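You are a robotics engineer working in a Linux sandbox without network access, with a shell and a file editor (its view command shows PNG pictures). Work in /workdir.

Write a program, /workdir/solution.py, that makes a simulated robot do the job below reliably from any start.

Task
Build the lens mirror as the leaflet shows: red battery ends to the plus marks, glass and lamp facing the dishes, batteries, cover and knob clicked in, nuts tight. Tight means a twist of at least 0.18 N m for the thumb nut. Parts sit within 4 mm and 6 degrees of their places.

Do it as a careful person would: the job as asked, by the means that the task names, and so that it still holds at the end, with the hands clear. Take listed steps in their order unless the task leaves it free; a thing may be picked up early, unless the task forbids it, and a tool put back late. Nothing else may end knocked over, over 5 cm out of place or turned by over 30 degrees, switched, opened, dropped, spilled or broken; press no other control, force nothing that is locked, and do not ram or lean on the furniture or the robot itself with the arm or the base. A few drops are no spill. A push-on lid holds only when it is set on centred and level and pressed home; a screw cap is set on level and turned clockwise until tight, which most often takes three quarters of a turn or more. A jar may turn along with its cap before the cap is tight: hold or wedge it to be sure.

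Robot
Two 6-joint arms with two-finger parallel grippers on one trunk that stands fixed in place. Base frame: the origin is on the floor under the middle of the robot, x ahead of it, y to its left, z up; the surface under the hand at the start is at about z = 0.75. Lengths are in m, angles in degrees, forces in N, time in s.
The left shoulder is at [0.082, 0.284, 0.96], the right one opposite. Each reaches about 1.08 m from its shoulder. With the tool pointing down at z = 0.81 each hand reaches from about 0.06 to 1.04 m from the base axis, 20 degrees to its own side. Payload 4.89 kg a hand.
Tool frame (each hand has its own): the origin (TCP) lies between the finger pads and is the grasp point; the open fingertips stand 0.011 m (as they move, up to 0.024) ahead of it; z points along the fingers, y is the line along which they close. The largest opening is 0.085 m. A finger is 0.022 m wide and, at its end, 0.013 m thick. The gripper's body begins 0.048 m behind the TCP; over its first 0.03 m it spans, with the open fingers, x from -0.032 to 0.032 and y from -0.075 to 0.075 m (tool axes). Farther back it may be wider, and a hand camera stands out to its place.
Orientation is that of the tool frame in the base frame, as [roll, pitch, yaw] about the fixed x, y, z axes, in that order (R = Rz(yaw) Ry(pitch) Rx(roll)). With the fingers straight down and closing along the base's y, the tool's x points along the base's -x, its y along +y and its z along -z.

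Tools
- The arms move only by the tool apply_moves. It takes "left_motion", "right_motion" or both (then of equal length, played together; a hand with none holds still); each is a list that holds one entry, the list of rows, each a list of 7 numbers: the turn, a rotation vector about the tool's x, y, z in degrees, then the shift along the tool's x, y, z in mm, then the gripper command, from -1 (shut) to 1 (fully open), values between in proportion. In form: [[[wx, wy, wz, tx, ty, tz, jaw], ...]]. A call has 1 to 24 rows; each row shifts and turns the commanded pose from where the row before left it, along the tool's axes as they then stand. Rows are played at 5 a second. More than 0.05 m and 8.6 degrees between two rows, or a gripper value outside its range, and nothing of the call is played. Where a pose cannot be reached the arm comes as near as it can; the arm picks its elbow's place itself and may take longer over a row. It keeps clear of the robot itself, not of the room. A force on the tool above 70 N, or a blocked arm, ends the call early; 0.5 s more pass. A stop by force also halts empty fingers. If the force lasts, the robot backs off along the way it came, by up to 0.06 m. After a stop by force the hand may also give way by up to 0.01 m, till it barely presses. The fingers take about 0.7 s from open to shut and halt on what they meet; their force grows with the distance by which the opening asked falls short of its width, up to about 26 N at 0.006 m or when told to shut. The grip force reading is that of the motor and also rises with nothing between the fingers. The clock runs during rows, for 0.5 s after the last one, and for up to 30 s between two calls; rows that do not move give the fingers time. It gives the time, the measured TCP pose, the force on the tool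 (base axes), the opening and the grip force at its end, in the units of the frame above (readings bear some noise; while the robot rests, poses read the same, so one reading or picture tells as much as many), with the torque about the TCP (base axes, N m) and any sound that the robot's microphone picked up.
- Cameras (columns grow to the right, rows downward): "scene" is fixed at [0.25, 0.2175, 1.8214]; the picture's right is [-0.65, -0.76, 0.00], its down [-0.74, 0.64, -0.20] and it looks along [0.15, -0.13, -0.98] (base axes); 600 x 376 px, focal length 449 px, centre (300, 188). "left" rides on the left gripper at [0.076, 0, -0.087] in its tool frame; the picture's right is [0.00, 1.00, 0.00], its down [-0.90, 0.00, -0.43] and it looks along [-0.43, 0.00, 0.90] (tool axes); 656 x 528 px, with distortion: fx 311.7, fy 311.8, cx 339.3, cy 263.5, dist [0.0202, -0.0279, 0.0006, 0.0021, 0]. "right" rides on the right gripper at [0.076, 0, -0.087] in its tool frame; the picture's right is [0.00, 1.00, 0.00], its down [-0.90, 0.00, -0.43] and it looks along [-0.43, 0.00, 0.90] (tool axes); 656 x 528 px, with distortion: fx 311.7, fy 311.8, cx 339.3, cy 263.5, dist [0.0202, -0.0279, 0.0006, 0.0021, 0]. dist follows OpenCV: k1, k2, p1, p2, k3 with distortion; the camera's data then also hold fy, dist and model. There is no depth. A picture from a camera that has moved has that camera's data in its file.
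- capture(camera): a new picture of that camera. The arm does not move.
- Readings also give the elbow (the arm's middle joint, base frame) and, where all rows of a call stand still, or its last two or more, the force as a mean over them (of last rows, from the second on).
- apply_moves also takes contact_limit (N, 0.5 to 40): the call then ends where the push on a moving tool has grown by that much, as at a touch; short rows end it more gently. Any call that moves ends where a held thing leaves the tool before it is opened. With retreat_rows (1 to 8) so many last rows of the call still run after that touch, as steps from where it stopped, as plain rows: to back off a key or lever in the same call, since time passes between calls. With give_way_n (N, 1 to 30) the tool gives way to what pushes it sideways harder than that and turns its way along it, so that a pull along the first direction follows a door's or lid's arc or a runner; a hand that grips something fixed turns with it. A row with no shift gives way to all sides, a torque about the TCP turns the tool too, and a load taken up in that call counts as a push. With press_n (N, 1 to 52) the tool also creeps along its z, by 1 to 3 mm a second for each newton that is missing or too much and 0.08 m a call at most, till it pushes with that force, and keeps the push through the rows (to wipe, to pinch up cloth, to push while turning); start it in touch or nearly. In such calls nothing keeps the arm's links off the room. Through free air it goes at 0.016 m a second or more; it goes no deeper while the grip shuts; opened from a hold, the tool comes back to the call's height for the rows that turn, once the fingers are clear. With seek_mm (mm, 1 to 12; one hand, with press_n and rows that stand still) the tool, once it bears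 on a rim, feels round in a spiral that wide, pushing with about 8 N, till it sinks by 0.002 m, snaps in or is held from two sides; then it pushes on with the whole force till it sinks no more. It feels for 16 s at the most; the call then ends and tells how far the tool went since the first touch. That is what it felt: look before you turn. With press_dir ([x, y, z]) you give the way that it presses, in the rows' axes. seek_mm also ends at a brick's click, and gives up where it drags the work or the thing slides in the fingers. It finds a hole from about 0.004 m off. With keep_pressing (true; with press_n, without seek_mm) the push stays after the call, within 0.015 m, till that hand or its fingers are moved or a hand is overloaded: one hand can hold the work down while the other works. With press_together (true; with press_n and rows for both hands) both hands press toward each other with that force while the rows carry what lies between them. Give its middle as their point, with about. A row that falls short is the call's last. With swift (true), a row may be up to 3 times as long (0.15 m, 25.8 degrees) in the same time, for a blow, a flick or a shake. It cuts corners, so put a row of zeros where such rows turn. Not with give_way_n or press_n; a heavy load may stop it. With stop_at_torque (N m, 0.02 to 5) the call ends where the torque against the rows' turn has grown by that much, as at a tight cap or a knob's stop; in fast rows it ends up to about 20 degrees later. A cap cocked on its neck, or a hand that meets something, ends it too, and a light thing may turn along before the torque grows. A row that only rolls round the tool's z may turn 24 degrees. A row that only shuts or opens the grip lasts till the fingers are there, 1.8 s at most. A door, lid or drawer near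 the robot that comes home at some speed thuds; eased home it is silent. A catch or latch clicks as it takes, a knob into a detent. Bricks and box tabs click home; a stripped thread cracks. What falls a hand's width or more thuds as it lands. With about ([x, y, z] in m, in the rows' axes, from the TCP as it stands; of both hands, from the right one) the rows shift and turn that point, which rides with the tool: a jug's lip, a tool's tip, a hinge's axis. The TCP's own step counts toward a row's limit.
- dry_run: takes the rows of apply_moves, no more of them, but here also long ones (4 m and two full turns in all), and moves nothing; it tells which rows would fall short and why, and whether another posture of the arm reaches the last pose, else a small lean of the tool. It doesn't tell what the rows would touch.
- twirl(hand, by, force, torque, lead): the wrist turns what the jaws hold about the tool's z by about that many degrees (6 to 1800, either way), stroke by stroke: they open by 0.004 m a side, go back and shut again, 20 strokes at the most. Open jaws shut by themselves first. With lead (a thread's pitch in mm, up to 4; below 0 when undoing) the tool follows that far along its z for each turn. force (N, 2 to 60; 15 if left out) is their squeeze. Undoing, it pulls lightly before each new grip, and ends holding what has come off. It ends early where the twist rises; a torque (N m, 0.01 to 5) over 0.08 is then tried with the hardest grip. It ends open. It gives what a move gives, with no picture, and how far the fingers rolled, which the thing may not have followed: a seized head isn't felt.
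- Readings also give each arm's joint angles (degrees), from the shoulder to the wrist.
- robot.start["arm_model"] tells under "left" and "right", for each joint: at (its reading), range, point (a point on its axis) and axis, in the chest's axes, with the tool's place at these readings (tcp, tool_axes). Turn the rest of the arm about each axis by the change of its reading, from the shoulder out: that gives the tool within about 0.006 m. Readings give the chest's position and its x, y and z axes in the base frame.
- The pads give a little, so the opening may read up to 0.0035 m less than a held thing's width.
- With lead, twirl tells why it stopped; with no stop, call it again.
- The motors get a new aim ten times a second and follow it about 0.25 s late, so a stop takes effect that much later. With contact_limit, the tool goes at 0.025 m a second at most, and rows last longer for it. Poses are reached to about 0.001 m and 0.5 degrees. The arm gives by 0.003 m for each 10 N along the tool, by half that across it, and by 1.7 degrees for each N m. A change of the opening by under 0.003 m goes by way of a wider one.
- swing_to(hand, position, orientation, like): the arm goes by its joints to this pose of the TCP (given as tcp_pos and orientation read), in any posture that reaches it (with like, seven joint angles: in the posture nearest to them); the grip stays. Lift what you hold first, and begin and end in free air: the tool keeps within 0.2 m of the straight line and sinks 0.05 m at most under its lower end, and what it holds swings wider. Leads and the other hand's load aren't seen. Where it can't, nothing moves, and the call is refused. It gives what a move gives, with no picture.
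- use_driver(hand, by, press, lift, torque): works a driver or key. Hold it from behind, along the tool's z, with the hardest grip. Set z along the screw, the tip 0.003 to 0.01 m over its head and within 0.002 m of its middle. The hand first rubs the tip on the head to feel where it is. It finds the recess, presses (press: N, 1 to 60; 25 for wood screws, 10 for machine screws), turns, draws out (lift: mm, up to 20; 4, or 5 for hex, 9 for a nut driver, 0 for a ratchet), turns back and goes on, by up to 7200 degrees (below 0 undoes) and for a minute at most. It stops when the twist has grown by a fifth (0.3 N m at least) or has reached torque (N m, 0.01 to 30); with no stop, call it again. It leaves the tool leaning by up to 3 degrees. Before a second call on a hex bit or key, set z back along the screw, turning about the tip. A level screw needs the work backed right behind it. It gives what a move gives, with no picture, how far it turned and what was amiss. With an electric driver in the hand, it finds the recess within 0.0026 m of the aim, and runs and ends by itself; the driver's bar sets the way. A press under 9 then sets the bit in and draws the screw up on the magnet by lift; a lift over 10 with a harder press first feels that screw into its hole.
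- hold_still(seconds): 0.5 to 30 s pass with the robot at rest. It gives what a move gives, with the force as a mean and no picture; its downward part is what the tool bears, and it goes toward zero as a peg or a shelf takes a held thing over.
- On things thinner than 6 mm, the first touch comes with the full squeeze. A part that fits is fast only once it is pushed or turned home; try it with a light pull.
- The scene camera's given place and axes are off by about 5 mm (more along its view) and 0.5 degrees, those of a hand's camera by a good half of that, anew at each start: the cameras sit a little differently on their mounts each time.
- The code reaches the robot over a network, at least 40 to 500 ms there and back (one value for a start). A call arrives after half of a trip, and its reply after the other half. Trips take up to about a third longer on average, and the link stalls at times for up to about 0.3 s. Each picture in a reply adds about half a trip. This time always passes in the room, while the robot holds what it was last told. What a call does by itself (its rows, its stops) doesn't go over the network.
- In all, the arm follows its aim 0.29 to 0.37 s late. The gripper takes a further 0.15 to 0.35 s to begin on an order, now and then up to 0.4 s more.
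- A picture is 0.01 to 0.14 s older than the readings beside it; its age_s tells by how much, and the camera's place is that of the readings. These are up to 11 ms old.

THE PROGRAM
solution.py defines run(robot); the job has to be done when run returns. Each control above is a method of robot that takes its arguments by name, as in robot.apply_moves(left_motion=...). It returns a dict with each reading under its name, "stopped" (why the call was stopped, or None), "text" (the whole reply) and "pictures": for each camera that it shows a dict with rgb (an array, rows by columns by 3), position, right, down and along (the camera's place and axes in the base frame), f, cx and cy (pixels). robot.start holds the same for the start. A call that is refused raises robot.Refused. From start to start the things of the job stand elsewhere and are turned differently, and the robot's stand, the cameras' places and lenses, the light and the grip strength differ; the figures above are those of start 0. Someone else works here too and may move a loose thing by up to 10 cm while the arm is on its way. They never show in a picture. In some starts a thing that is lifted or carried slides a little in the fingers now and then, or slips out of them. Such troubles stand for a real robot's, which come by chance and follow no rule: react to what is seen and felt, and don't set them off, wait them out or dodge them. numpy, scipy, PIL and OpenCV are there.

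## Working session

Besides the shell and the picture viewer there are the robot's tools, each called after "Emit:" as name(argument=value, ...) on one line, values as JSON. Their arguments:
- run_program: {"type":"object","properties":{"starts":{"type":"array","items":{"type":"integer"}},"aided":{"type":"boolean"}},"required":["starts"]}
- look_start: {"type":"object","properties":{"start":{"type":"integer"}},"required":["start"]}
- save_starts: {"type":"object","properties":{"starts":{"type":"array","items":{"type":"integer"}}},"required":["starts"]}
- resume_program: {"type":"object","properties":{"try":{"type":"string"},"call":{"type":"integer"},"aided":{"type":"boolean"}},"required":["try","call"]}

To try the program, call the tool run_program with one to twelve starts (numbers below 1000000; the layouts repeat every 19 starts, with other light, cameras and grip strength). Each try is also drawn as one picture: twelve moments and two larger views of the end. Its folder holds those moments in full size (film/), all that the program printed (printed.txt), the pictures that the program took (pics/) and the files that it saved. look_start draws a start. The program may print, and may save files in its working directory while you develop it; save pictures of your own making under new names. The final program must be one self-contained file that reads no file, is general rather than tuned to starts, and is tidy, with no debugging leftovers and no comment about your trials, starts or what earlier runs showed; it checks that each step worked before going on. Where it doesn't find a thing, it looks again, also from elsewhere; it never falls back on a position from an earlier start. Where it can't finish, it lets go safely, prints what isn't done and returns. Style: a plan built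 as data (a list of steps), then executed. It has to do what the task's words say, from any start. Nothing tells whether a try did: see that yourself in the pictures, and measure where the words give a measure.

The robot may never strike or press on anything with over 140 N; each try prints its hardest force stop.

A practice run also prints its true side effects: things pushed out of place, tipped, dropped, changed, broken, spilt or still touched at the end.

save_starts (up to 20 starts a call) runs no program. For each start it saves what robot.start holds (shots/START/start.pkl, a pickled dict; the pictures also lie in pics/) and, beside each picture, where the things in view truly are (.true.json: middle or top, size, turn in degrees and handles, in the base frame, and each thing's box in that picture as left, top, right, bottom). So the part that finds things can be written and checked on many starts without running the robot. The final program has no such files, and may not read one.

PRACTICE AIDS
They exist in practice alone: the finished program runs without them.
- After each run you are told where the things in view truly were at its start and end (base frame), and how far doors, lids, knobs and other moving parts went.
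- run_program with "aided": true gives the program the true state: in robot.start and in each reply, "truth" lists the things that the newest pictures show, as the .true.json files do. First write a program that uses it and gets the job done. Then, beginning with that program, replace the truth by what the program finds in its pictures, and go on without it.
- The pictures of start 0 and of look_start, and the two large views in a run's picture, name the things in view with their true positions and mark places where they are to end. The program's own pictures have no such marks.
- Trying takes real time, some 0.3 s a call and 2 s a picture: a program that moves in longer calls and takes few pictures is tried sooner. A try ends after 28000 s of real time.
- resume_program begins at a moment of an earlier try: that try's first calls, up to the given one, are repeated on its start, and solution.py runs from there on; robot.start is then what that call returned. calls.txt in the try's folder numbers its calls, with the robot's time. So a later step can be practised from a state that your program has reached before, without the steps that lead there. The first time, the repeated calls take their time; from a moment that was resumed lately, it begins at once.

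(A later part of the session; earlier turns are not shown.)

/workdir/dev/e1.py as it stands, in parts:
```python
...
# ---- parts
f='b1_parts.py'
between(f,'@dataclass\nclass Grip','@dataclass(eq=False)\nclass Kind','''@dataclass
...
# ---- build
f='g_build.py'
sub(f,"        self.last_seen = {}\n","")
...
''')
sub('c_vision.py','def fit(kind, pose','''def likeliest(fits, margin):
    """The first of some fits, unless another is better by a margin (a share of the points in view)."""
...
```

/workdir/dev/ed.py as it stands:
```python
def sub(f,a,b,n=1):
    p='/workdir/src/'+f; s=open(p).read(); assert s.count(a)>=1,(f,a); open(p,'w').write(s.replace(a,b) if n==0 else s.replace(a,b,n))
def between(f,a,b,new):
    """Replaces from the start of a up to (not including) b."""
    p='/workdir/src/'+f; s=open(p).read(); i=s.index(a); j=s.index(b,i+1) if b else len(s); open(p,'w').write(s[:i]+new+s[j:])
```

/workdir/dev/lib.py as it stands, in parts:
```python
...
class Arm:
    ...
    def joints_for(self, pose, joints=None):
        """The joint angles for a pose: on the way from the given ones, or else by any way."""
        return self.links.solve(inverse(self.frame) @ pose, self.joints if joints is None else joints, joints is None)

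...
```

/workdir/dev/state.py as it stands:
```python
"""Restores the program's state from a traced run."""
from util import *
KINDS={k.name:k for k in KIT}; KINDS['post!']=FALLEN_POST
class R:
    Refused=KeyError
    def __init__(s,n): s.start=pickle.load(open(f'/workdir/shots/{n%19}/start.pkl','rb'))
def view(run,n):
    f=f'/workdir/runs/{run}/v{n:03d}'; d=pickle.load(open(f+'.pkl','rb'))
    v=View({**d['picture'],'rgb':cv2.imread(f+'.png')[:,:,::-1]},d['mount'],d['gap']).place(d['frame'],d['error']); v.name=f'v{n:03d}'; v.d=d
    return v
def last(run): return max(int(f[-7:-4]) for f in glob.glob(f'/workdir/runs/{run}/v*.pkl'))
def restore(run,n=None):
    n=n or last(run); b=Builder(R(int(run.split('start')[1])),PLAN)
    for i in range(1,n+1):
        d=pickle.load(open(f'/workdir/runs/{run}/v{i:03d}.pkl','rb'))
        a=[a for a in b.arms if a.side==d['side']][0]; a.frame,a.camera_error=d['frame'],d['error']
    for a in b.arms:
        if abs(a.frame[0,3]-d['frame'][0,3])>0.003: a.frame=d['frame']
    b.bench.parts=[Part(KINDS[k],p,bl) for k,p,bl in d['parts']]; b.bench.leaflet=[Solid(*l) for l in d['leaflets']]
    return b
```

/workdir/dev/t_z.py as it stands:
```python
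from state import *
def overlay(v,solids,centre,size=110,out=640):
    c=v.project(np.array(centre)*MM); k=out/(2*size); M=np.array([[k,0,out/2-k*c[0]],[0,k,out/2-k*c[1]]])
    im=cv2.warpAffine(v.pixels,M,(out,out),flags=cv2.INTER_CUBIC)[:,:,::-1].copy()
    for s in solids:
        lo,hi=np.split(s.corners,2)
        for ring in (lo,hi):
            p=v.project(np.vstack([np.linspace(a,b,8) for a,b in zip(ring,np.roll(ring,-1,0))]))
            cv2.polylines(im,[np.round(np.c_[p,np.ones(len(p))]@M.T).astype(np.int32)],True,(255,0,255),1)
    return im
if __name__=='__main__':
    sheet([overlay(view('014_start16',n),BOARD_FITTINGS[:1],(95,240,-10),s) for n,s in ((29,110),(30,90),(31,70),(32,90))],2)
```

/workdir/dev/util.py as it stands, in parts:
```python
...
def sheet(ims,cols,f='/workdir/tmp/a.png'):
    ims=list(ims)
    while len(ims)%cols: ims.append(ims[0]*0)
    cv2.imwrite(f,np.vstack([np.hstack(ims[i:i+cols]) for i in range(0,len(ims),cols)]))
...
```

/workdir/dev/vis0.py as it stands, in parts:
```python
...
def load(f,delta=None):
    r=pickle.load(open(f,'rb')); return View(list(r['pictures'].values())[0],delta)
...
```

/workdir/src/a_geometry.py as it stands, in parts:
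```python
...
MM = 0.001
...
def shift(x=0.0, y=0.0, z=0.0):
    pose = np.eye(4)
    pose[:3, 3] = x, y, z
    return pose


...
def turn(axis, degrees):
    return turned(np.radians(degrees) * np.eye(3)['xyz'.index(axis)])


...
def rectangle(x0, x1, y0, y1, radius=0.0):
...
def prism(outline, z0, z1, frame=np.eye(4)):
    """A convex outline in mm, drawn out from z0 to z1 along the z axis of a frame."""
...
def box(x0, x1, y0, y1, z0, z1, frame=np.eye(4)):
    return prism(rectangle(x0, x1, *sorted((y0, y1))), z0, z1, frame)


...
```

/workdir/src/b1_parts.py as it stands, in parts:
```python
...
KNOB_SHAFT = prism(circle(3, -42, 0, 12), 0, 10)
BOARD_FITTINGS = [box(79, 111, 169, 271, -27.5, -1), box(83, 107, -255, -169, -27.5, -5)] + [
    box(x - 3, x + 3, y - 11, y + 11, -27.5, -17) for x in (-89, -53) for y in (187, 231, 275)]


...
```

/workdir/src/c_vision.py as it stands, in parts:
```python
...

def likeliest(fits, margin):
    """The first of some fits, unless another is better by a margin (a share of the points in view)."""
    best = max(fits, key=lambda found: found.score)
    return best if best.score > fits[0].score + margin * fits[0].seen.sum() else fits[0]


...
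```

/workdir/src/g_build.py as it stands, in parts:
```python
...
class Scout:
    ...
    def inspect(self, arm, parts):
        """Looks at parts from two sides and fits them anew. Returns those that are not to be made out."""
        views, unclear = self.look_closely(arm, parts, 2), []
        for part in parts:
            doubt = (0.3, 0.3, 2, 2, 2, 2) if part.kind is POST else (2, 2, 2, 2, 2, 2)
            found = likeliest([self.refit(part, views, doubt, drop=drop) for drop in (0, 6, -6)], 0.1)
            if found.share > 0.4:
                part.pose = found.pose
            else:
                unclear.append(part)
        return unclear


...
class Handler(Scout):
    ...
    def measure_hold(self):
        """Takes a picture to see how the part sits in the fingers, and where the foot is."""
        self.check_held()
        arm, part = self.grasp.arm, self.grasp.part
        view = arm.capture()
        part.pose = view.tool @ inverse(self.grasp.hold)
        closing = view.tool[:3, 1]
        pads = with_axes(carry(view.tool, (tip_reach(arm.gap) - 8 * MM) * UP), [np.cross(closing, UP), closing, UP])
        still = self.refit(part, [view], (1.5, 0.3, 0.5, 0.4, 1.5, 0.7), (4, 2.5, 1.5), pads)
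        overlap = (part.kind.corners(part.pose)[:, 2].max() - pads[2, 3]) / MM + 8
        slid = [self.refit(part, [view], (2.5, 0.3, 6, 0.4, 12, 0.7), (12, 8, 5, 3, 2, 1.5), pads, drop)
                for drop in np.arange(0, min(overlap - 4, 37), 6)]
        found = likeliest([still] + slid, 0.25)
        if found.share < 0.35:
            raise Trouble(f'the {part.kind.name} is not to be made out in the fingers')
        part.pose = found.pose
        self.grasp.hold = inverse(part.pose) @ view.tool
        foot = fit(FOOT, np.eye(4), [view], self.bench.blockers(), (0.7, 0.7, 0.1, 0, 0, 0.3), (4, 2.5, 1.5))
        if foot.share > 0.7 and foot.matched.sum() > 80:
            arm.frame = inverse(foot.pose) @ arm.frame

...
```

View /workdir/tmp/a.png

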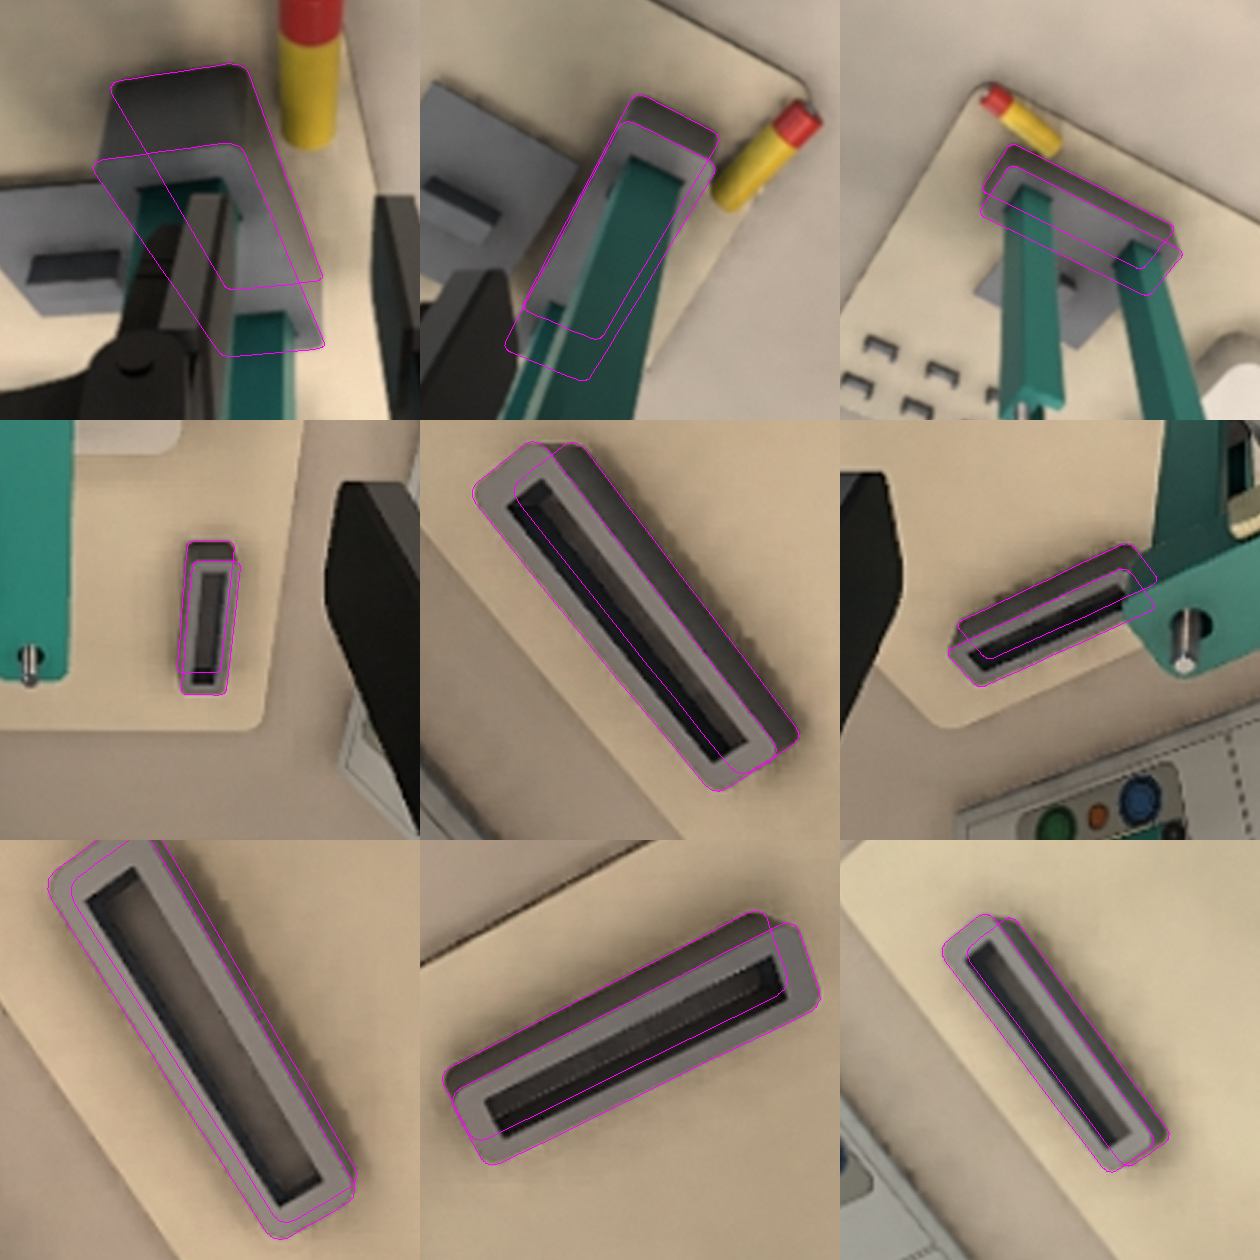

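```bash
cd /workdir/dev; python - <<'EOF'
from ed import *
sub('b1_parts.py','''BOARD_FITTINGS = [box(79, 111, 169, 271, -27.5, -1), box(83, 107, -255, -169, -27.5, -5)] + [
    box(x - 3, x + 3, y - 11, y + 11, -27.5, -17) for x in (-89, -53) for y in (187, 231, 275)]
''','''BOARD_FITTINGS = [prism(rectangle(77, 113, 164, 276, 4), -27.5, -2), prism(rectangle(82, 108, -260, -164, 4), -27.5, -9.5),
                  *(box(x - 3, x + 3, y - 11, y + 11, -27.5, -17) for x in (-89, -53) for y in (187, 231, 275))]
''')
sub('c_vision.py','''def likeliest(fits, margin):
    """The first of some fits, unless another is better by a margin (a share of the points in view)."""
    best = max(fits, key=lambda found: found.score)
    return best if best.score > fits[0].score + margin * fits[0].seen.sum() else fits[0]
''','''def likeliest(fits):
    """The first of some fits, unless another is clearly better."""
    best = max(fits, key=lambda found: found.score)
    return best if best.score > fits[0].score + 5 + 0.25 * fits[0].seen.sum() else fits[0]
''')
sub('g_build.py','for drop in (0, 6, -6)], 0.1)','for drop in (0, 6, -6)])')
sub('g_build.py','likeliest([still] + slid, 0.25)','likeliest([still] + slid)')
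EOF
cd ..; sed -n 438,470p runs/014_start7/trace.txt | grep -v "FIT" | cut -c1-200; echo; sed -n 480,1290p runs/014_start15/trace.txt | grep "post\|TROUB\|GRASP\|STOCK\|DRY" | grep -v "FIT post \['v...', 'v...', 'v" | cut -c1-230 | uniq -f2 | head -70
```

```text
[360 643]    . l apply 1  [94.6, 255.7, 124.2] [180.0, 0.3, -89.9] f [1.1, -0.2, 0.0] tz -0.02 gap 0.0199 
[361 645]    . l apply 7 {'contact_limit': 12} [94.5, 255.9, 153.9] [180.0, 0.3, -89.9] f [-0.2, -0.3, -1.1] tz 0.01 gap 0.0199 
[361 645]  LIFTED post
[362 645] FORCED right post at 98 of 343
[363 652]    . l apply 23  [51.1, -57.9, 166.9] [179.7, 0.3, 106.0] f [0.4, 0.2, 0.0] tz 0.0 gap 0.0281 
[364 653]    . l apply 3  [51.2, -57.9, 166.9] [179.7, 0.3, 106.0] f [0.2, 0.8, 0.0] tz 0.06 gap 0.0281 
[364 653] TROUBLE <run_path>.Trouble: forced drop
[365 655]    . l apply 1  [51.2, -57.9, 166.9] [179.7, 0.3, 105.5] f [0.5, 1.2, -0.7] tz -0.02 gap 0.0254 
[366 657]    . l apply 7 {'contact_limit': 12} [50.7, -57.3, 197.7] [179.7, 0.3, 105.5] f [0.4, 0.6, 0.0] tz 0.0 gap 0.0254 
[366 657] STEP right post
[368 663]    . l apply 22  [-55.5, 679.8, 318.1] [-179.9, -0.1, -179.8] f [0.9, -0.6, 0.3] tz 0.0 gap 0.0254 
[370 666]    . r apply 14  [18.8, -114.3, 215.2] [-179.9, -0.1, -119.9] f [0.2, -0.6, -0.2] tz 0.02 gap 0.0852 
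[371 666]    pic v055 right drift 0.2
[373 671]    . r apply 18  [108.4, -91.0, 214.6] [-179.9, 0.2, -30.2] f [-0.8, -0.5, 0.3] tz 0.02 gap 0.0852 
[374 671]    pic v056 right drift 0.33
[376 677]    . r apply 24  [-4.6, -26.3, 215.1] [-179.8, 0.1, 153.1] f [0.3, 1.0, 0.7] tz 0.03 gap 0.0852 
[377 679]    . r apply 5  [-5.2, -25.6, 214.9] [-179.8, 0.1, 150.4] f [-0.1, 0.4, -0.2] tz 0.0 gap 0.0852 
[378 679]    pic v057 right drift 0.31
[378 679] STOCK 5 13
[378 679]      post [95.8,184.3,-24.3] [-0.0,-0.2,0.1] est-true [0.8, -0.2, -0.3] tilt 0 yaw -90.0
[378 679]      mirror [94.7,-212.2,34.6] [1.1,-0.0,-0.3] est-true [0.1, 0.2, -0.9] tilt 0 yaw -90.0
[378 679]      lamp bar [4.8,-212.6,-20.3] [0.3,0.0,-0.1] est-true [0.3, -0.2, 0.1] tilt 0 yaw -90.0
[378 679]      nut [-153.3,210.8,-26.0] [0.4,-1.8,3.0] est-true [1.1, 0.2, 0.2] tilt 0 yaw -122.0
[378 679]      nut [-31.9,396.7,-26.7] [-0.5,1.1,-0.2] est-true [0.4, 0.1, -0.5] tilt 0 yaw 133.0
[378 679]      post! [63.8,-142.8,-17.6] [2.3,-0.0,-108.0] est-true [0.3, -0.6, 1.0] tilt 90 yaw -5.0
[378 679]  placed []
[378 679] TROUBLE <run_path>.Trouble: the fingers have no room at the post
[378 679] STEP right post

[403 814]  LIFTED post
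[404 814] FORCED right post at 79 of 275
[406 822] TROUBLE <run_path>.Trouble: forced drop
[408 826] STEP right post
[420 851] STOCK 6 12
[420 851]      post [94.9,254.9,-24.2] [-0.1,0.0,-0.0] est-true [0.4, 0.4, -0.2] tilt 0 yaw -90.0
[449 898] STOCK 6 12
[449 898]      post [93.6,254.8,-24.3] [-0.1,0.0,0.0] est-true [-1.0, 0.4, -0.3] tilt 0 yaw -90.0
[461 929] STOCK 4 12
[461 929]      post [93.6,254.8,-24.3] [-0.1,0.0,0.0] est-true [-1.0, 0.4, -0.3] tilt 0 yaw -90.0
[471 951] STOCK 7 12
[471 951]      post [93.6,254.8,-24.3] [-0.1,0.0,0.0] est-true [-1.0, 0.4, -0.3] tilt 0 yaw -90.0
[486 992] STOCK 6 12
[486 992]      post [93.6,254.8,-24.3] [-0.1,0.0,0.0] est-true [-1.0, 0.4, -0.3] tilt 0 yaw -90.0
[498 1026] STOCK 4 12
[498 1026]      post [93.6,254.8,-24.3] [-0.1,0.0,0.0] est-true [-1.0, 0.4, -0.3] tilt 0 yaw -90.0
[507 1045] STOCK 5 12
[507 1045]      post [94.0,255.1,-24.1] [-0.1,-0.1,-0.2] est-true [-0.8, 0.7, -0.1] tilt 0 yaw -90.0
[517 1067] STOCK 3 12
[517 1067]      post [94.0,255.1,-24.1] [-0.1,-0.1,-0.2] est-true [-0.8, 0.7, -0.1] tilt 0 yaw -90.0
[527 1091] STOCK 4 12
[527 1091]      post [94.0,255.1,-24.1] [-0.1,-0.1,-0.2] est-true [-0.8, 0.7, -0.1] tilt 0 yaw -90.0
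[537 1113] STOCK 5 12
[537 1113]      post [93.6,254.9,-24.1] [0.1,0.3,-0.2] est-true [-0.6, 0.2, -0.1] tilt 0 yaw -90.0
[546 1134] STOCK 5 13
[546 1134]      post [93.6,254.9,-24.1] [0.1,0.3,-0.2] est-true [-0.6, 0.2, -0.1] tilt 0 yaw -90.0
[546 1134]      post! [-54.0,542.8,-20.8] [-1.9,0.3,-85.9] est-true [-147.6, 275.5, -90.4] tilt 0 yaw -90.0
[550 1152]  GRASP left True part [-54.0,542.8,-20.8] [-1.9,0.3,-85.9] hold [2.6,0.0,17.8] [180.0,-36.0,180.0] 0.031 0.7
[551 1152]   FIT post ['v093'] 2 [127] [30] 0.24 [-53.4,542.8,-20.8] [-2.1,0.3,-85.8] moved [0.6,0.0,-0.0] [-0.0,0.2,0.1] est-true [-147.1, 275.5, -90.4] tilt 0 yaw -90.0
[551 1152] TROUBLE <run_path>.Trouble: the post is no longer where it was
[551 1152] STEP right post
[561 1170] STOCK 6 12
[561 1170]      post [93.6,254.9,-24.1] [0.1,0.3,-0.2] est-true [-0.6, 0.2, -0.1] tilt 0 yaw -90.0
[587 1214] STOCK 5 12
[587 1214]      post [93.7,255.0,-24.5] [-0.1,0.0,-0.2] est-true [-0.9, 0.6, -0.5] tilt 0 yaw -90.0
[599 1242] STOCK 3 12
[599 1242]      post [93.7,255.0,-24.5] [-0.1,0.0,-0.2] est-true [-0.9, 0.6, -0.5] tilt 0 yaw -90.0
[608 1260] STOCK 6 12
[608 1260]      post [93.7,255.0,-24.5] [-0.1,0.0,-0.2] est-true [-0.9, 0.6, -0.5] tilt 0 yaw -90.0
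[617 1281] STOCK 3 12
[617 1281]      post [93.7,255.0,-24.5] [-0.1,0.0,-0.2] est-true [-0.9, 0.6, -0.5] tilt 0 yaw -90.0
[627 1304] STOCK 4 12
[627 1304]      post [93.8,255.7,-24.3] [0.2,-0.0,0.3] est-true [-0.9, 0.7, -0.3] tilt 0 yaw -90.0
[637 1326] STOCK 5 12
[637 1326]      post [93.4,255.1,-24.1] [-0.0,0.3,-0.9] est-true [-0.7, 0.5, -0.1] tilt 0 yaw -90.0
[647 1349] STOCK 3 12
[647 1349]      post [93.4,255.1,-24.1] [-0.0,0.3,-0.9] est-true [-0.7, 0.5, -0.1] tilt 0 yaw -90.0
[657 1372] STOCK 4 13
[657 1372]      post [93.9,255.8,-24.0] [0.3,-0.1,0.3] est-true [-0.9, 0.6, 0.0] tilt 0 yaw -90.0
[657 1372]      post! [55.5,541.3,-28.6] [-45.9,2.6,-96.9] est-true [-40.7, 274.0, -98.6] tilt 0 yaw -90.0
[657 1372] TROUBLE <run_path>.Trouble: the fingers have no room at the post
[657 1372] STEP right post
[667 1412] STOCK 5 12
[667 1412]      post [93.9,255.8,-24.0] [0.3,-0.1,0.3] est-true [-0.9, 0.6, 0.0] tilt 0 yaw -90.0
[693 1453] STOCK 6 12
[693 1453]      post [93.5,255.0,-24.4] [-0.1,0.0,-0.1] est-true [-1.1, 0.7, -0.4] tilt 0 yaw -90.0
[705 1483] STOCK 4 12
[705 1483]      post [93.5,255.0,-24.4] [-0.1,0.0,-0.1] est-true [-1.1, 0.7, -0.4] tilt 0 yaw -90.0
[714 1502] STOCK 6 12
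[714 1502]      post [93.5,255.0,-24.4] [-0.1,0.0,-0.1] est-true [-1.1, 0.7, -0.4] tilt 0 yaw -90.0
[723 1523] STOCK 3 12
[723 1523]      post [93.5,255.0,-24.4] [-0.1,0.0,-0.1] est-true [-1.1, 0.7, -0.4] tilt 0 yaw -90.0
[733 1546] STOCK 5 12
[733 1546]      post [93.6,255.3,-24.0] [0.1,-0.1,0.2] est-true [-1.1, 0.5, 0.0] tilt 0 yaw -90.0
[743 1571] STOCK 7 12
[743 1571]      post [93.4,255.1,-23.8] [0.0,0.3,-0.8] est-true [-0.8, 0.5, 0.2] tilt 0 yaw -90.0
[753 1596] STOCK 5 12
[753 1596]      post [93.4,255.1,-23.8] [0.0,0.3,-0.8] est-true [-0.8, 0.5, 0.2] tilt 0 yaw -90.0
[763 1621] STOCK 5 13
[763 1621]      post [93.4,255.1,-23.8] [0.0,0.3,-0.8] est-true [-0.8, 0.5, 0.2] tilt 0 yaw -90.0
```

```bash
cd /workdir; sed -n 1085,1165p runs/014_start8/trace.txt | grep -v "FIT\|pic v" | cut -c1-260
```

```text
[841 1619]      nut [-76.8,161.0,-20.3] [-1.5,0.3,0.7] est-true [1.6, 0.4, -0.1] tilt 0 yaw -90.0
[841 1619]      nut [163.7,66.7,-26.4] [-0.5,1.9,-1.0] est-true [1.1, 0.1, -0.2] tilt 0 yaw 22.0
[843 1627]    . l apply 10  [-4.2, 320.5, 128.1] [-179.8, 0.2, -149.8] f [-0.1, -1.0, -0.2] tz -0.05 gap 0.0849 
[846 1632]    . l apply 18  [49.4, 305.9, 126.1] [179.6, 0.0, -59.7] f [0.5, 0.0, 0.1] tz 0.0 gap 0.0849 
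[849 1636]    . l apply 14  [70.4, 338.8, 127.9] [-179.6, -0.1, -0.3] f [0.4, 0.3, 0.0] tz 0.0 gap 0.0849 
[850 1636] STOCK 6 12
[850 1636]      nut [-76.8,161.0,-20.3] [-1.5,0.3,0.7] est-true [1.6, 0.4, -0.1] tilt 0 yaw -90.0
[850 1636]      nut [163.7,66.7,-26.4] [-0.5,1.9,-1.0] est-true [1.1, 0.1, -0.2] tilt 0 yaw 22.0
[852 1646]    . l apply 10  [-80.9, 337.9, 126.5] [179.9, 0.0, 0.2] f [0.2, 0.3, 0.2] tz 0.0 gap 0.0849 
[855 1651]    . l apply 18  [-120.1, 301.5, 127.7] [-179.7, -0.2, -89.6] f [0.2, -0.1, 0.5] tz -0.02 gap 0.0849 
[858 1656]    . l apply 18  [-185.7, 340.8, 182.0] [-180.0, -0.3, 179.9] f [0.3, 0.7, -1.4] tz 0.03 gap 0.0849 
[859 1656] STOCK 5 12
[859 1656]      nut [-76.5,161.2,-20.2] [-0.9,0.3,0.7] est-true [1.9, 0.6, -0.0] tilt 0 yaw -90.0
[859 1656]      nut [163.7,66.7,-26.4] [-0.5,1.9,-1.0] est-true [1.1, 0.1, -0.2] tilt 0 yaw 22.0
[861 1664]    . l apply 9  [-2.3, 530.8, 316.9] [179.8, 0.0, 179.9] f [0.3, 0.2, 0.6] tz -0.02 gap 0.0849 
[863 1669]    . r apply 17  [160.3, -204.3, 128.2] [-179.8, 0.1, -120.0] f [-0.4, 0.3, -0.4] tz 0.02 gap 0.0852 
[866 1674]    . r apply 18  [214.1, -191.3, 129.2] [179.7, 0.2, -29.9] f [-0.1, -0.2, -0.3] tz -0.02 gap 0.0852 
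[869 1680]    . r apply 24  [145.9, -151.2, 127.7] [179.9, 0.2, 153.0] f [-0.1, -0.6, 0.3] tz -0.02 gap 0.0852 
[870 1682]    . r apply 5  [145.0, -150.0, 127.9] [179.9, 0.2, 150.2] f [0.7, 0.1, 0.3] tz 0.03 gap 0.0852 
[871 1682] STOCK 3 12
[871 1682]      nut [-76.5,161.2,-20.2] [-0.9,0.3,0.7] est-true [1.9, 0.6, -0.0] tilt 0 yaw -90.0
[871 1682]      nut [163.7,66.7,-26.4] [-0.5,1.9,-1.0] est-true [1.1, 0.1, -0.2] tilt 0 yaw 22.0
[873 1689]    . r apply 10  [-9.4, -169.8, 134.3] [179.9, 0.1, -179.9] f [0.3, -0.9, 0.1] tz -0.01 gap 0.0852 
[876 1696]    . r apply 24  [29.7, -130.6, 132.9] [-179.7, 0.1, 90.3] f [-1.0, 0.0, -1.2] tz 0.01 gap 0.0852 
[879 1701]    . r apply 20  [64.2, -150.3, 134.3] [-179.9, -0.1, 29.8] f [0.6, 0.1, 1.0] tz -0.01 gap 0.0852 
[880 1701] STOCK 4 12
[880 1701]      nut [-76.5,161.2,-20.2] [-0.9,0.3,0.7] est-true [1.9, 0.6, -0.0] tilt 0 yaw -90.0
[880 1701]      nut [163.7,66.7,-26.4] [-0.5,1.9,-1.0] est-true [1.1, 0.1, -0.2] tilt 0 yaw 22.0
[881 1718]    . r apply 7 {'contact_limit': 12} [64.1, -150.3, 164.5] [-179.9, -0.1, 29.8] f [-0.3, -0.7, 0.6] tz 0.03 gap 0.0852 
[882 1721]    . r apply 7 {'contact_limit': 12} [64.6, -150.2, 194.4] [-179.9, -0.1, 29.8] f [0.5, 0.1, -0.4] tz -0.02 gap 0.0852 
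[883 1723]    . r apply 7 {'contact_limit': 12} [64.1, -149.3, 224.8] [-179.9, -0.1, 29.8] f [0.6, 0.4, -0.1] tz 0.0 gap 0.0852 
[884 1726]    . r apply 8 {'contact_limit': 12} [64.9, -150.0, 253.8] [-179.9, -0.1, 29.8] f [0.2, -0.3, -0.1] tz 0.02 gap 0.0852 
[884 1726] TROUBLE <run_path>.Trouble: the right hand has no clear way back
[884 1726] STEP lamp bar
[885 1739]    . r apply 8 {'contact_limit': 12} [64.2, -149.8, 283.3] [-179.9, -0.1, 29.8] f [-0.3, -0.5, -0.6] tz 0.02 gap 0.0852 
[886 1741]    . r apply 8 {'contact_limit': 12} [64.2, -150.8, 312.5] [-179.9, -0.1, 29.8] f [-0.5, 0.2, -0.2] tz 0.02 gap 0.0852 
[887 1744]    . r apply 8 {'contact_limit': 12} [64.1, -150.8, 343.0] [-179.9, -0.1, 29.8] f [0.2, -0.5, 0.2] tz 0.04 gap 0.0852 
[888 1747]    . r apply 8 {'contact_limit': 12} [63.5, -150.6, 372.2] [-179.9, -0.1, 29.8] f [0.2, 0.7, 0.0] tz 0.0 gap 0.0852 
[888 1747] TROUBLE <run_path>.Trouble: the right hand has no clear way back
[888 1747] STEP lamp bar
[889 1759]    . r apply 8 {'contact_limit': 12} [63.4, -150.0, 401.9] [-179.9, -0.1, 29.8] f [0.3, -0.5, 0.2] tz 0.03 gap 0.0852 
[890 1762]    . r apply 8 {'contact_limit': 12} [63.1, -150.4, 432.1] [-179.9, -0.1, 29.8] f [-0.3, -0.5, 0.6] tz -0.01 gap 0.0852 
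[891 1764]    . r apply 8 {'contact_limit': 12} [63.0, -151.0, 460.9] [-179.9, -0.1, 29.8] f [-0.5, 0.2, -0.1] tz 0.02 gap 0.0852 
[892 1767]    . r apply 8 {'contact_limit': 12} [63.2, -151.1, 490.6] [-179.9, -0.1, 29.8] f [0.1, -0.6, -0.6] tz 0.0 gap 0.0852 
[892 1767] TROUBLE <run_path>.Trouble: the right hand has no clear way back
[892 1767] STEP lamp bar
[893 1778]    . r apply 8 {'contact_limit': 12} [64.1, -150.9, 520.6] [-179.9, -0.1, 29.8] f [0.3, 0.3, 1.0] tz -0.01 gap 0.0852 
[894 1781]    . r apply 8 {'contact_limit': 12} [62.8, -150.8, 550.1] [-179.9, -0.1, 29.8] f [0.0, -0.7, 0.0] tz 0.01 gap 0.0852 
[895 1784]    . r apply 8 {'contact_limit': 12} [63.2, -151.2, 578.3] [-179.9, -0.1, 29.8] f [0.2, -0.2, -0.3] tz -0.02 gap 0.0852 
[896 1786]    . r apply 8 {'contact_limit': 12} [62.9, -151.1, 609.3] [-179.9, -0.1, 29.8] f [0.6, -0.4, -0.4] tz 0.01 gap 0.0852 
[896 1786] TROUBLE <run_path>.Trouble: the right hand has no clear way back
[896 1786] STEP lamp bar
[897 1798]    . r apply 8 {'contact_limit': 12} [62.6, -151.7, 637.8] [-179.9, -0.2, 29.8] f [0.8, 0.2, 0.0] tz -0.03 gap 0.0852 
[898 1800]    . r apply 8 {'contact_limit': 12} [62.6, -152.6, 646.9] [-179.9, -0.4, 29.8] f [-0.5, -0.5, 0.0] tz -0.02 gap 0.0852 ['right hand out of reach, approached as far as the arm can: row 4 (row 4: joint 3 at its end (1 is at the shoulder); short by 0.
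[898 1800] TROUBLE <run_path>.OutOfReach: the right hand did not reach its aim
[898 1800] STEP lamp bar
[899 1811]    . r apply 8 {'contact_limit': 12} [61.2, -152.7, 649.2] [179.8, -0.8, 29.9] f [0.4, 0.0, -1.0] tz 0.0 gap 0.0852 ['right hand out of reach, approached as far as the arm can: row 2 (row 2: joint 3 at its end (1 is at the shoulder); short by 0.006 
[899 1811] TROUBLE <run_path>.OutOfReach: the right hand did not reach its aim
[899 1811] STEP review
[900 1820]    . r apply 8 {'contact_limit': 12} [60.3, -153.8, 651.0] [-179.8, -1.1, 29.8] f [-0.1, -0.7, 0.1] tz 0.0 gap 0.0852 ['right hand out of reach, approached as far as the arm can: row 2 (row 2: joint 3 at its end (1 is at the shoulder); short by 0.00
[902 1821]    . l apply 1  [-2.6, 530.5, 314.9] [-179.7, 0.0, 179.9] f [-0.3, 0.6, -0.5] tz 0.01 gap 0.0849 
```

```bash
cd /workdir; sed -n 1060,1420p runs/014_start15/trace.txt | grep "post!\|TROUB\|GRASP\|DRY\|HOLD\|STEP\|FIT post \['v...'\]" | cut -c1-230 | head -40; cd dev; cat > t_y.py <<'EOF'
from state import *
b=restore('014_start8'); a=b.arms[1]
for z in (134,200,300):
    p=shift(0.0642,-0.1503,z*MM)@turn('z',29.8)@turn('x',180)
    L=a.links; keep=L.limits.copy(); L.limits=L.limits+(-20,20); print(a.joints_for(p)); L.limits=keep
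print(a.links.limits)
run='014_start15'
for n in range(55,66):
    d=view(run,n).d
    print(n,d['step'],[(np.round((np.array(t['centre'])-d['foot'])*1e3).tolist(),t['tilt'],t['yaw']) for t in d['truth'] or [] if 'post' in t['name']])
EOF
python t_y.py
```

```text
[763 1621]      post! [58.2,541.1,-25.8] [-30.5,3.6,-97.7] est-true [-38.1, 273.9, -96.1] tilt 0 yaw -90.0
[763 1621] TROUBLE <run_path>.Trouble: the fingers have no room at the post
[763 1621] STEP right post
[881 1900]    DRY left hand would fall short: row 11, 12 (row 11: the arm would meet the robot's body; short by 0.005 m and 4.0 degrees; no clear posture reaches the last pose fr
[882 1900]    DRY left hand would fall short: row 14, 15 (row 14: the arm would meet the robot's body; short by 0.003 m and 3.0 degrees; no clear posture reaches the last pose fr
[883 1900]    DRY left hand would fall short: row 17, 18, 19 (row 17: the arm would meet the robot's body; short by 0.008 m and 0.0 degrees; no clear posture reaches the last pos
[951 2052]  GRASP left True part [93.2,255.2,-24.4] [0.3,0.2,-0.2] hold [-0.0,-0.0,148.9] [-180.0,0.0,-90.0] 0.032 0.4
[952 2052]   FIT post ['v214'] 2 [160] [148] 0.92 [93.5,256.0,-24.9] [0.2,0.0,0.2] moved [0.3,0.7,-0.5] [-0.1,-0.2,0.4] est-true [-1.0, 1.1, -0.9] tilt 0 yaw -90.0
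[967 2081]   FIT post ['v215'] 1.5 [192] [156] 0.81 [-0.4,-69.1,18.1] [-0.3,-0.0,180.0] moved [0.7,2.2,-0.0] [0.4,-0.2,-0.2] est-true [-1.0, -0.2, -0.9] tilt 0 yaw 90.0
[967 2081]   FIT post ['v215'] 2.5 [193] [153] 0.79 [-0.4,-69.1,18.0] [-0.3,-0.0,180.0] moved [0.7,2.2,-0.1] [0.4,-0.2,-0.2] est-true [-1.0, -0.2, -1.0] tilt 0 yaw 90.0
[967 2081]   FIT post ['v215'] 2.5 [192] [155] 0.81 [-0.4,-69.2,17.9] [-0.3,-0.0,180.0] moved [0.7,2.1,-0.2] [0.5,-0.2,-0.2] est-true [-1.0, -0.3, -1.1] tilt 0 yaw 90.0
[967 2081]   FIT post ['v215'] 2.5 [192] [157] 0.82 [-0.4,-69.0,17.8] [-0.4,-0.0,180.0] moved [0.7,2.3,-0.3] [0.6,-0.2,-0.2] est-true [-1.0, -0.3, -1.2] tilt 0 yaw 90.0
[967 2081]   FIT post ['v215'] 2.5 [190] [148] 0.78 [-0.4,-69.3,17.5] [-0.4,-0.0,180.0] moved [0.7,2.0,-0.6] [0.6,-0.2,-0.2] est-true [-1.0, -0.6, -1.5] tilt 0 yaw 90.0
[967 2081]   HOLD [0.2,0.4,149.3] [-179.8,0.4,-89.8] frame [423.5,28.6,784.1] [0.0,0.0,-0.1]
[972 2088]   FIT post ['v216'] 1.5 [192] [156] 0.81 [-4.4,-71.8,2.2] [0.1,-0.3,179.9] moved [-0.1,0.2,0.0] [0.0,0.1,-0.1] est-true [-0.5, 0.7, -1.8] tilt 0 yaw 90.0
[972 2088]   FIT post ['v216'] 2.5 [192] [157] 0.82 [-4.4,-71.8,2.2] [0.0,-0.3,179.9] moved [-0.1,0.2,-0.0] [0.1,0.1,-0.1] est-true [-0.5, 0.7, -1.8] tilt 0 yaw 90.0
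[972 2088]   FIT post ['v216'] 2.5 [191] [159] 0.83 [-4.4,-71.7,2.0] [-0.1,-0.3,179.9] moved [-0.1,0.3,-0.3] [0.2,0.1,-0.1] est-true [-0.5, 0.6, -2.0] tilt 0 yaw 90.0
[972 2088]   FIT post ['v216'] 2.5 [183] [154] 0.84 [-4.5,-72.3,-1.3] [-0.5,-0.4,179.8] moved [-0.1,-0.3,-3.5] [0.6,0.1,-0.2] est-true [-0.5, -0.7, -5.3] tilt 0 yaw 90.0
[972 2088]   FIT post ['v216'] 2.5 [155] [107] 0.69 [-4.5,-73.2,-15.8] [0.5,-0.3,180.0] moved [-0.1,-1.2,-18.0] [-0.4,0.0,0.0] est-true [-0.6, 0.0, -19.8] tilt 0 yaw 90.0
[972 2088]   FIT post ['v216'] 2.5 [148] [96] 0.65 [-4.5,-73.3,-22.9] [0.5,-0.3,-180.0] moved [-0.2,-1.3,-25.1] [-0.4,0.0,0.0] est-true [-0.6, 0.0, -26.9] tilt 0 yaw 90.0
[972 2088]   FIT post ['v216'] 2.5 [143] [92] 0.64 [-4.6,-72.9,-26.2] [0.3,-0.3,180.0] moved [-0.2,-1.0,-28.4] [-0.2,0.1,0.0] est-true [-0.6, -0.1, -30.2] tilt 0 yaw 90.0
[972 2088]   HOLD [0.3,0.5,149.2] [-179.9,0.5,-89.7] frame [423.5,28.6,784.1] [0.0,0.0,-0.1]
[ 20.07589796  10.56341056 113.28409004 123.8550854   89.99921369 170.14936347]
[ 20.06769945   5.99956988 107.595869   113.60181907  90.0009012  170.14252998]
[ 20.06276235   2.14174589  96.50005679  98.64837329  90.00096031 170.13759295]
[[-165.  165.]
 [ -90.  107.]
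 [   7.  159.]
 [ -61.  268.]
 [-165.  165.]
 [-170.  170.]]
55 right post [([95.0, 255.0, 70.0], 0, -90.0), ([74.0, -46.0, 66.0], 10, 123.0)]
56 right post [([95.0, 255.0, 70.0], 0, -90.0), ([74.0, -46.0, 66.0], 10, 123.0)]
57 right post [([95.0, 255.0, 70.0], 0, -90.0), ([74.0, -46.0, 66.0], 10, 123.0)]
58 right post [([95.0, 255.0, 70.0], 0, -90.0), ([74.0, -46.0, 66.0], 10, 123.0)]
59 right post [([95.0, 255.0, 70.0], 0, -90.0), ([74.0, -46.0, 66.0], 10, 123.0)]
60 right post [([95.0, 255.0, 70.0], 0, -90.0), ([74.0, -46.0, 66.0], 10, 123.0)]
61 right post [([95.0, 255.0, 70.0], 0, -90.0), ([74.0, -46.0, 66.0], 10, 123.0)]
62 right post [([95.0, 255.0, 70.0], 0, -90.0), ([74.0, -46.0, 66.0], 10, 123.0)]
63 right post [([95.0, 255.0, 70.0], 0, -90.0), ([74.0, -46.0, 66.0], 10, 123.0)]
64 right post [([95.0, 255.0, 70.0], 0, -90.0), ([74.0, -46.0, 66.0], 10, 123.0)]
65 right post [([95.0, 255.0, 70.0], 0, -90.0), ([74.0, -46.0, 66.0], 10, 123.0)]
```

```bash
cd /workdir; sed -n 1330,1700p runs/014_start15/trace.txt | grep "post\|TROUB\|GRASP\|DRY\|HOLD\|STEP\|heard" | grep -v "FIT post" | cut -c1-230 | head -40; cd dev; cat > t_y.py <<'EOF'
from state import *
run='014_start15'; old=None
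for n in range(55,last(run)):
    d=pickle.load(open(f'/workdir/runs/{run}/v{n:03d}.pkl','rb'))
    for t in d['truth'] or []:
        if 'post' in t['name'] and t['tilt']>3:
            s=(np.round((np.array(t['centre'])-d['foot'])*1e3).tolist(),t['tilt'],t['yaw'])
            if s!=old: print(n,d['step'],s)
            old=s
sheet([cv2.imread(f'/workdir/runs/{run}/v{n:03d}.png') for n in (55,56,57,58)],2)
EOF
python t_y.py
```

```text
[928 1999]      post [93.2,255.2,-24.4] [0.3,0.2,-0.2] est-true [-1.1, 0.2, -0.4] tilt 0 yaw -90.0
[937 2018]      post [93.2,255.2,-24.4] [0.3,0.2,-0.2] est-true [-1.1, 0.2, -0.4] tilt 0 yaw -90.0
[946 2037]      post [93.2,255.2,-24.4] [0.3,0.2,-0.2] est-true [-1.1, 0.2, -0.4] tilt 0 yaw -90.0
[951 2052]  GRASP left True part [93.2,255.2,-24.4] [0.3,0.2,-0.2] hold [-0.0,-0.0,148.9] [-180.0,0.0,-90.0] 0.032 0.4
[963 2072]  LIFTED post
[967 2081]   HOLD [0.2,0.4,149.3] [-179.8,0.4,-89.8] frame [423.5,28.6,784.1] [0.0,0.0,-0.1]
[972 2088]   HOLD [0.3,0.5,149.2] [-179.9,0.5,-89.7] frame [423.5,28.6,784.1] [0.0,0.0,-0.1]
[989 2122] STEP left post
[1016 2162]      post! [101.5,-122.8,-18.0] [-1.6,-0.1,-156.2] est-true [-1.8, 0.4, -0.5] tilt 90 yaw -66.0
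[1016 2162]  placed ['right post']
[1019 2187]  GRASP right False part [101.5,-122.8,-18.0] [-1.6,-0.1,-156.2] hold [-42.7,0.0,18.7] [180.0,-12.0,-0.0] 0.031 11.6
[1031 2207]  LIFTED post
[1035 2216]   HOLD [-41.8,0.3,21.9] [-180.0,-13.7,-0.1] frame [424.2,29.7,783.6] [0.0,0.0,0.1]
[1040 2223]   HOLD [-41.8,0.3,22.0] [-180.0,-13.8,-0.1] frame [424.2,29.7,783.6] [0.0,0.0,0.1]
[1057 2262]  GRASP right False part [-39.9,-218.1,-18.5] [-0.1,-0.3,89.9] hold [0.0,-0.0,16.9] [180.0,0.0,-0.0] 0.031 6.8
[1068 2280]  LIFTED post
[1071 2284]   HOLD [1.4,0.4,19.8] [-179.9,1.6,-0.1] frame [424.2,29.7,783.6] [0.0,0.0,0.1]
[1076 2291]   HOLD [1.4,0.4,19.7] [-179.9,1.6,-0.1] frame [424.2,29.7,783.6] [0.0,0.0,0.1]
[1094 2328]  GRASP right True part [-80.9,-219.9,-17.9] [0.2,-0.4,90.2] hold [32.6,0.0,17.8] [180.0,-36.0,180.0] 0.031 3.0
[1106 2348]  LIFTED post
[1110 2356]   HOLD [43.9,0.1,17.4] [-179.9,-42.1,-179.8] frame [424.2,29.7,783.6] [0.0,0.0,0.1]
[1115 2364]   HOLD [43.9,0.1,17.6] [-179.9,-42.0,-179.7] frame [424.2,29.7,783.6] [0.0,0.0,0.1]
[1132 2396]      post [-19.4,-208.6,-28.4] [-0.1,0.0,-91.3] est-true [-1.9, 0.7, -0.4] tilt 0 yaw 180.0
[1135 2404]  GRASP right True part [-19.4,-208.6,-28.4] [-0.1,0.0,-91.3] hold [-0.0,-0.0,148.9] [-180.0,0.0,-90.0] 0.032 0.2
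[1144 2420]  LIFTED post
[1147 2427]   HOLD [0.3,0.6,149.5] [179.8,-0.4,-89.9] frame [424.2,29.7,783.6] [0.0,0.0,0.1]
[1152 2434]   HOLD [0.4,0.5,149.6] [179.8,-0.2,-89.9] frame [424.2,29.7,783.6] [0.0,0.0,0.1]
[1169 2467] STEP mirror
[1172 2476]  GRASP right True part [93.0,-212.3,35.4] [0.1,-0.2,-0.1] hold [-0.0,-0.0,45.1] [-180.0,0.0,-90.0] 0.024 0.3
55 right post ([74.0, -46.0, 66.0], 10, 123.0)
215 right post ([92.0, -128.0, -17.0], 90, -66.0)
228 left post ([-38.0, -207.0, 6.0], 90, -180.0)
229 left post ([-39.0, -206.0, -2.0], 88, -180.0)
230 left post ([-38.0, -206.0, -17.0], 90, -180.0)
233 left post ([-79.0, -209.0, 12.0], 89, -180.0)
234 left post ([-79.0, -208.0, -3.0], 90, -180.0)
235 left post ([-79.0, -207.0, -17.0], 90, -180.0)
239 left post ([-19.0, -202.0, 85.0], 5, -179.0)
```

View /workdir/tmp/a.png

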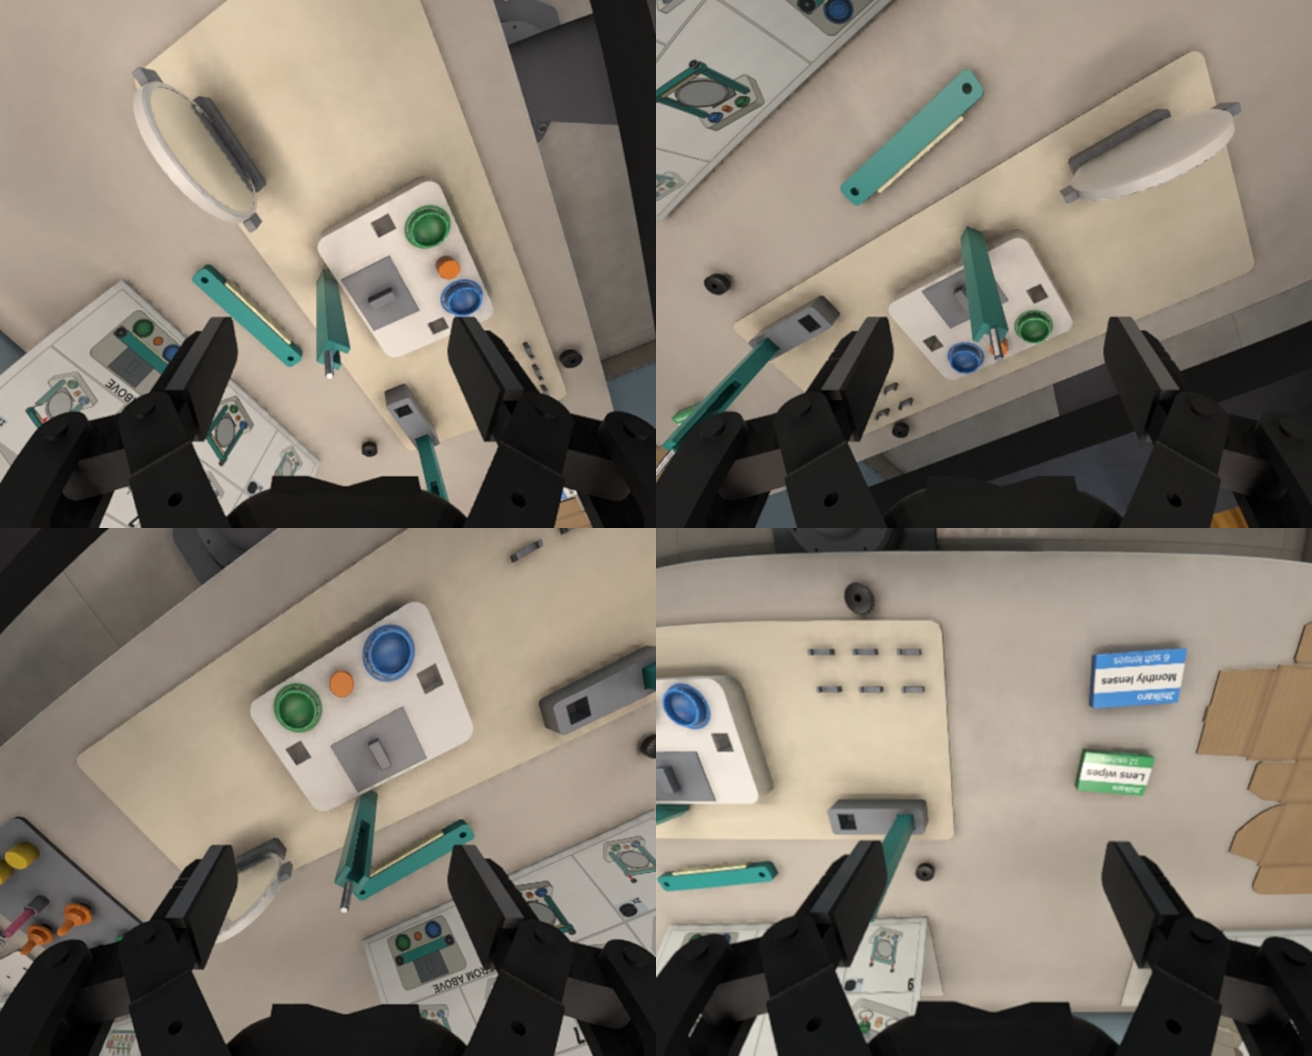

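```bash
cd /workdir/dev; cat > t_y.py <<'EOF'
from state import *
from t_z import overlay
ims=[]
for run,ns in (('014_start11',(89,92,93)),('014_start3',(None,)),):
    if ns==(None,):
        ns=[n for n in range(60,last(run)) if view(run,n).d['step']=='lamp bar']; ns=[ns[-5],ns[-2],ns[-1]]
    for n in ns:
        v=view(run,n); p=[p for k,p,bl in v.d['parts'] if k=='lamp bar'][0]
        ims.append(overlay(v,[],p[:3,3]*1e3,190,520))
sheet(ims,3)
EOF
python t_y.py
```

```text
(no output)
```

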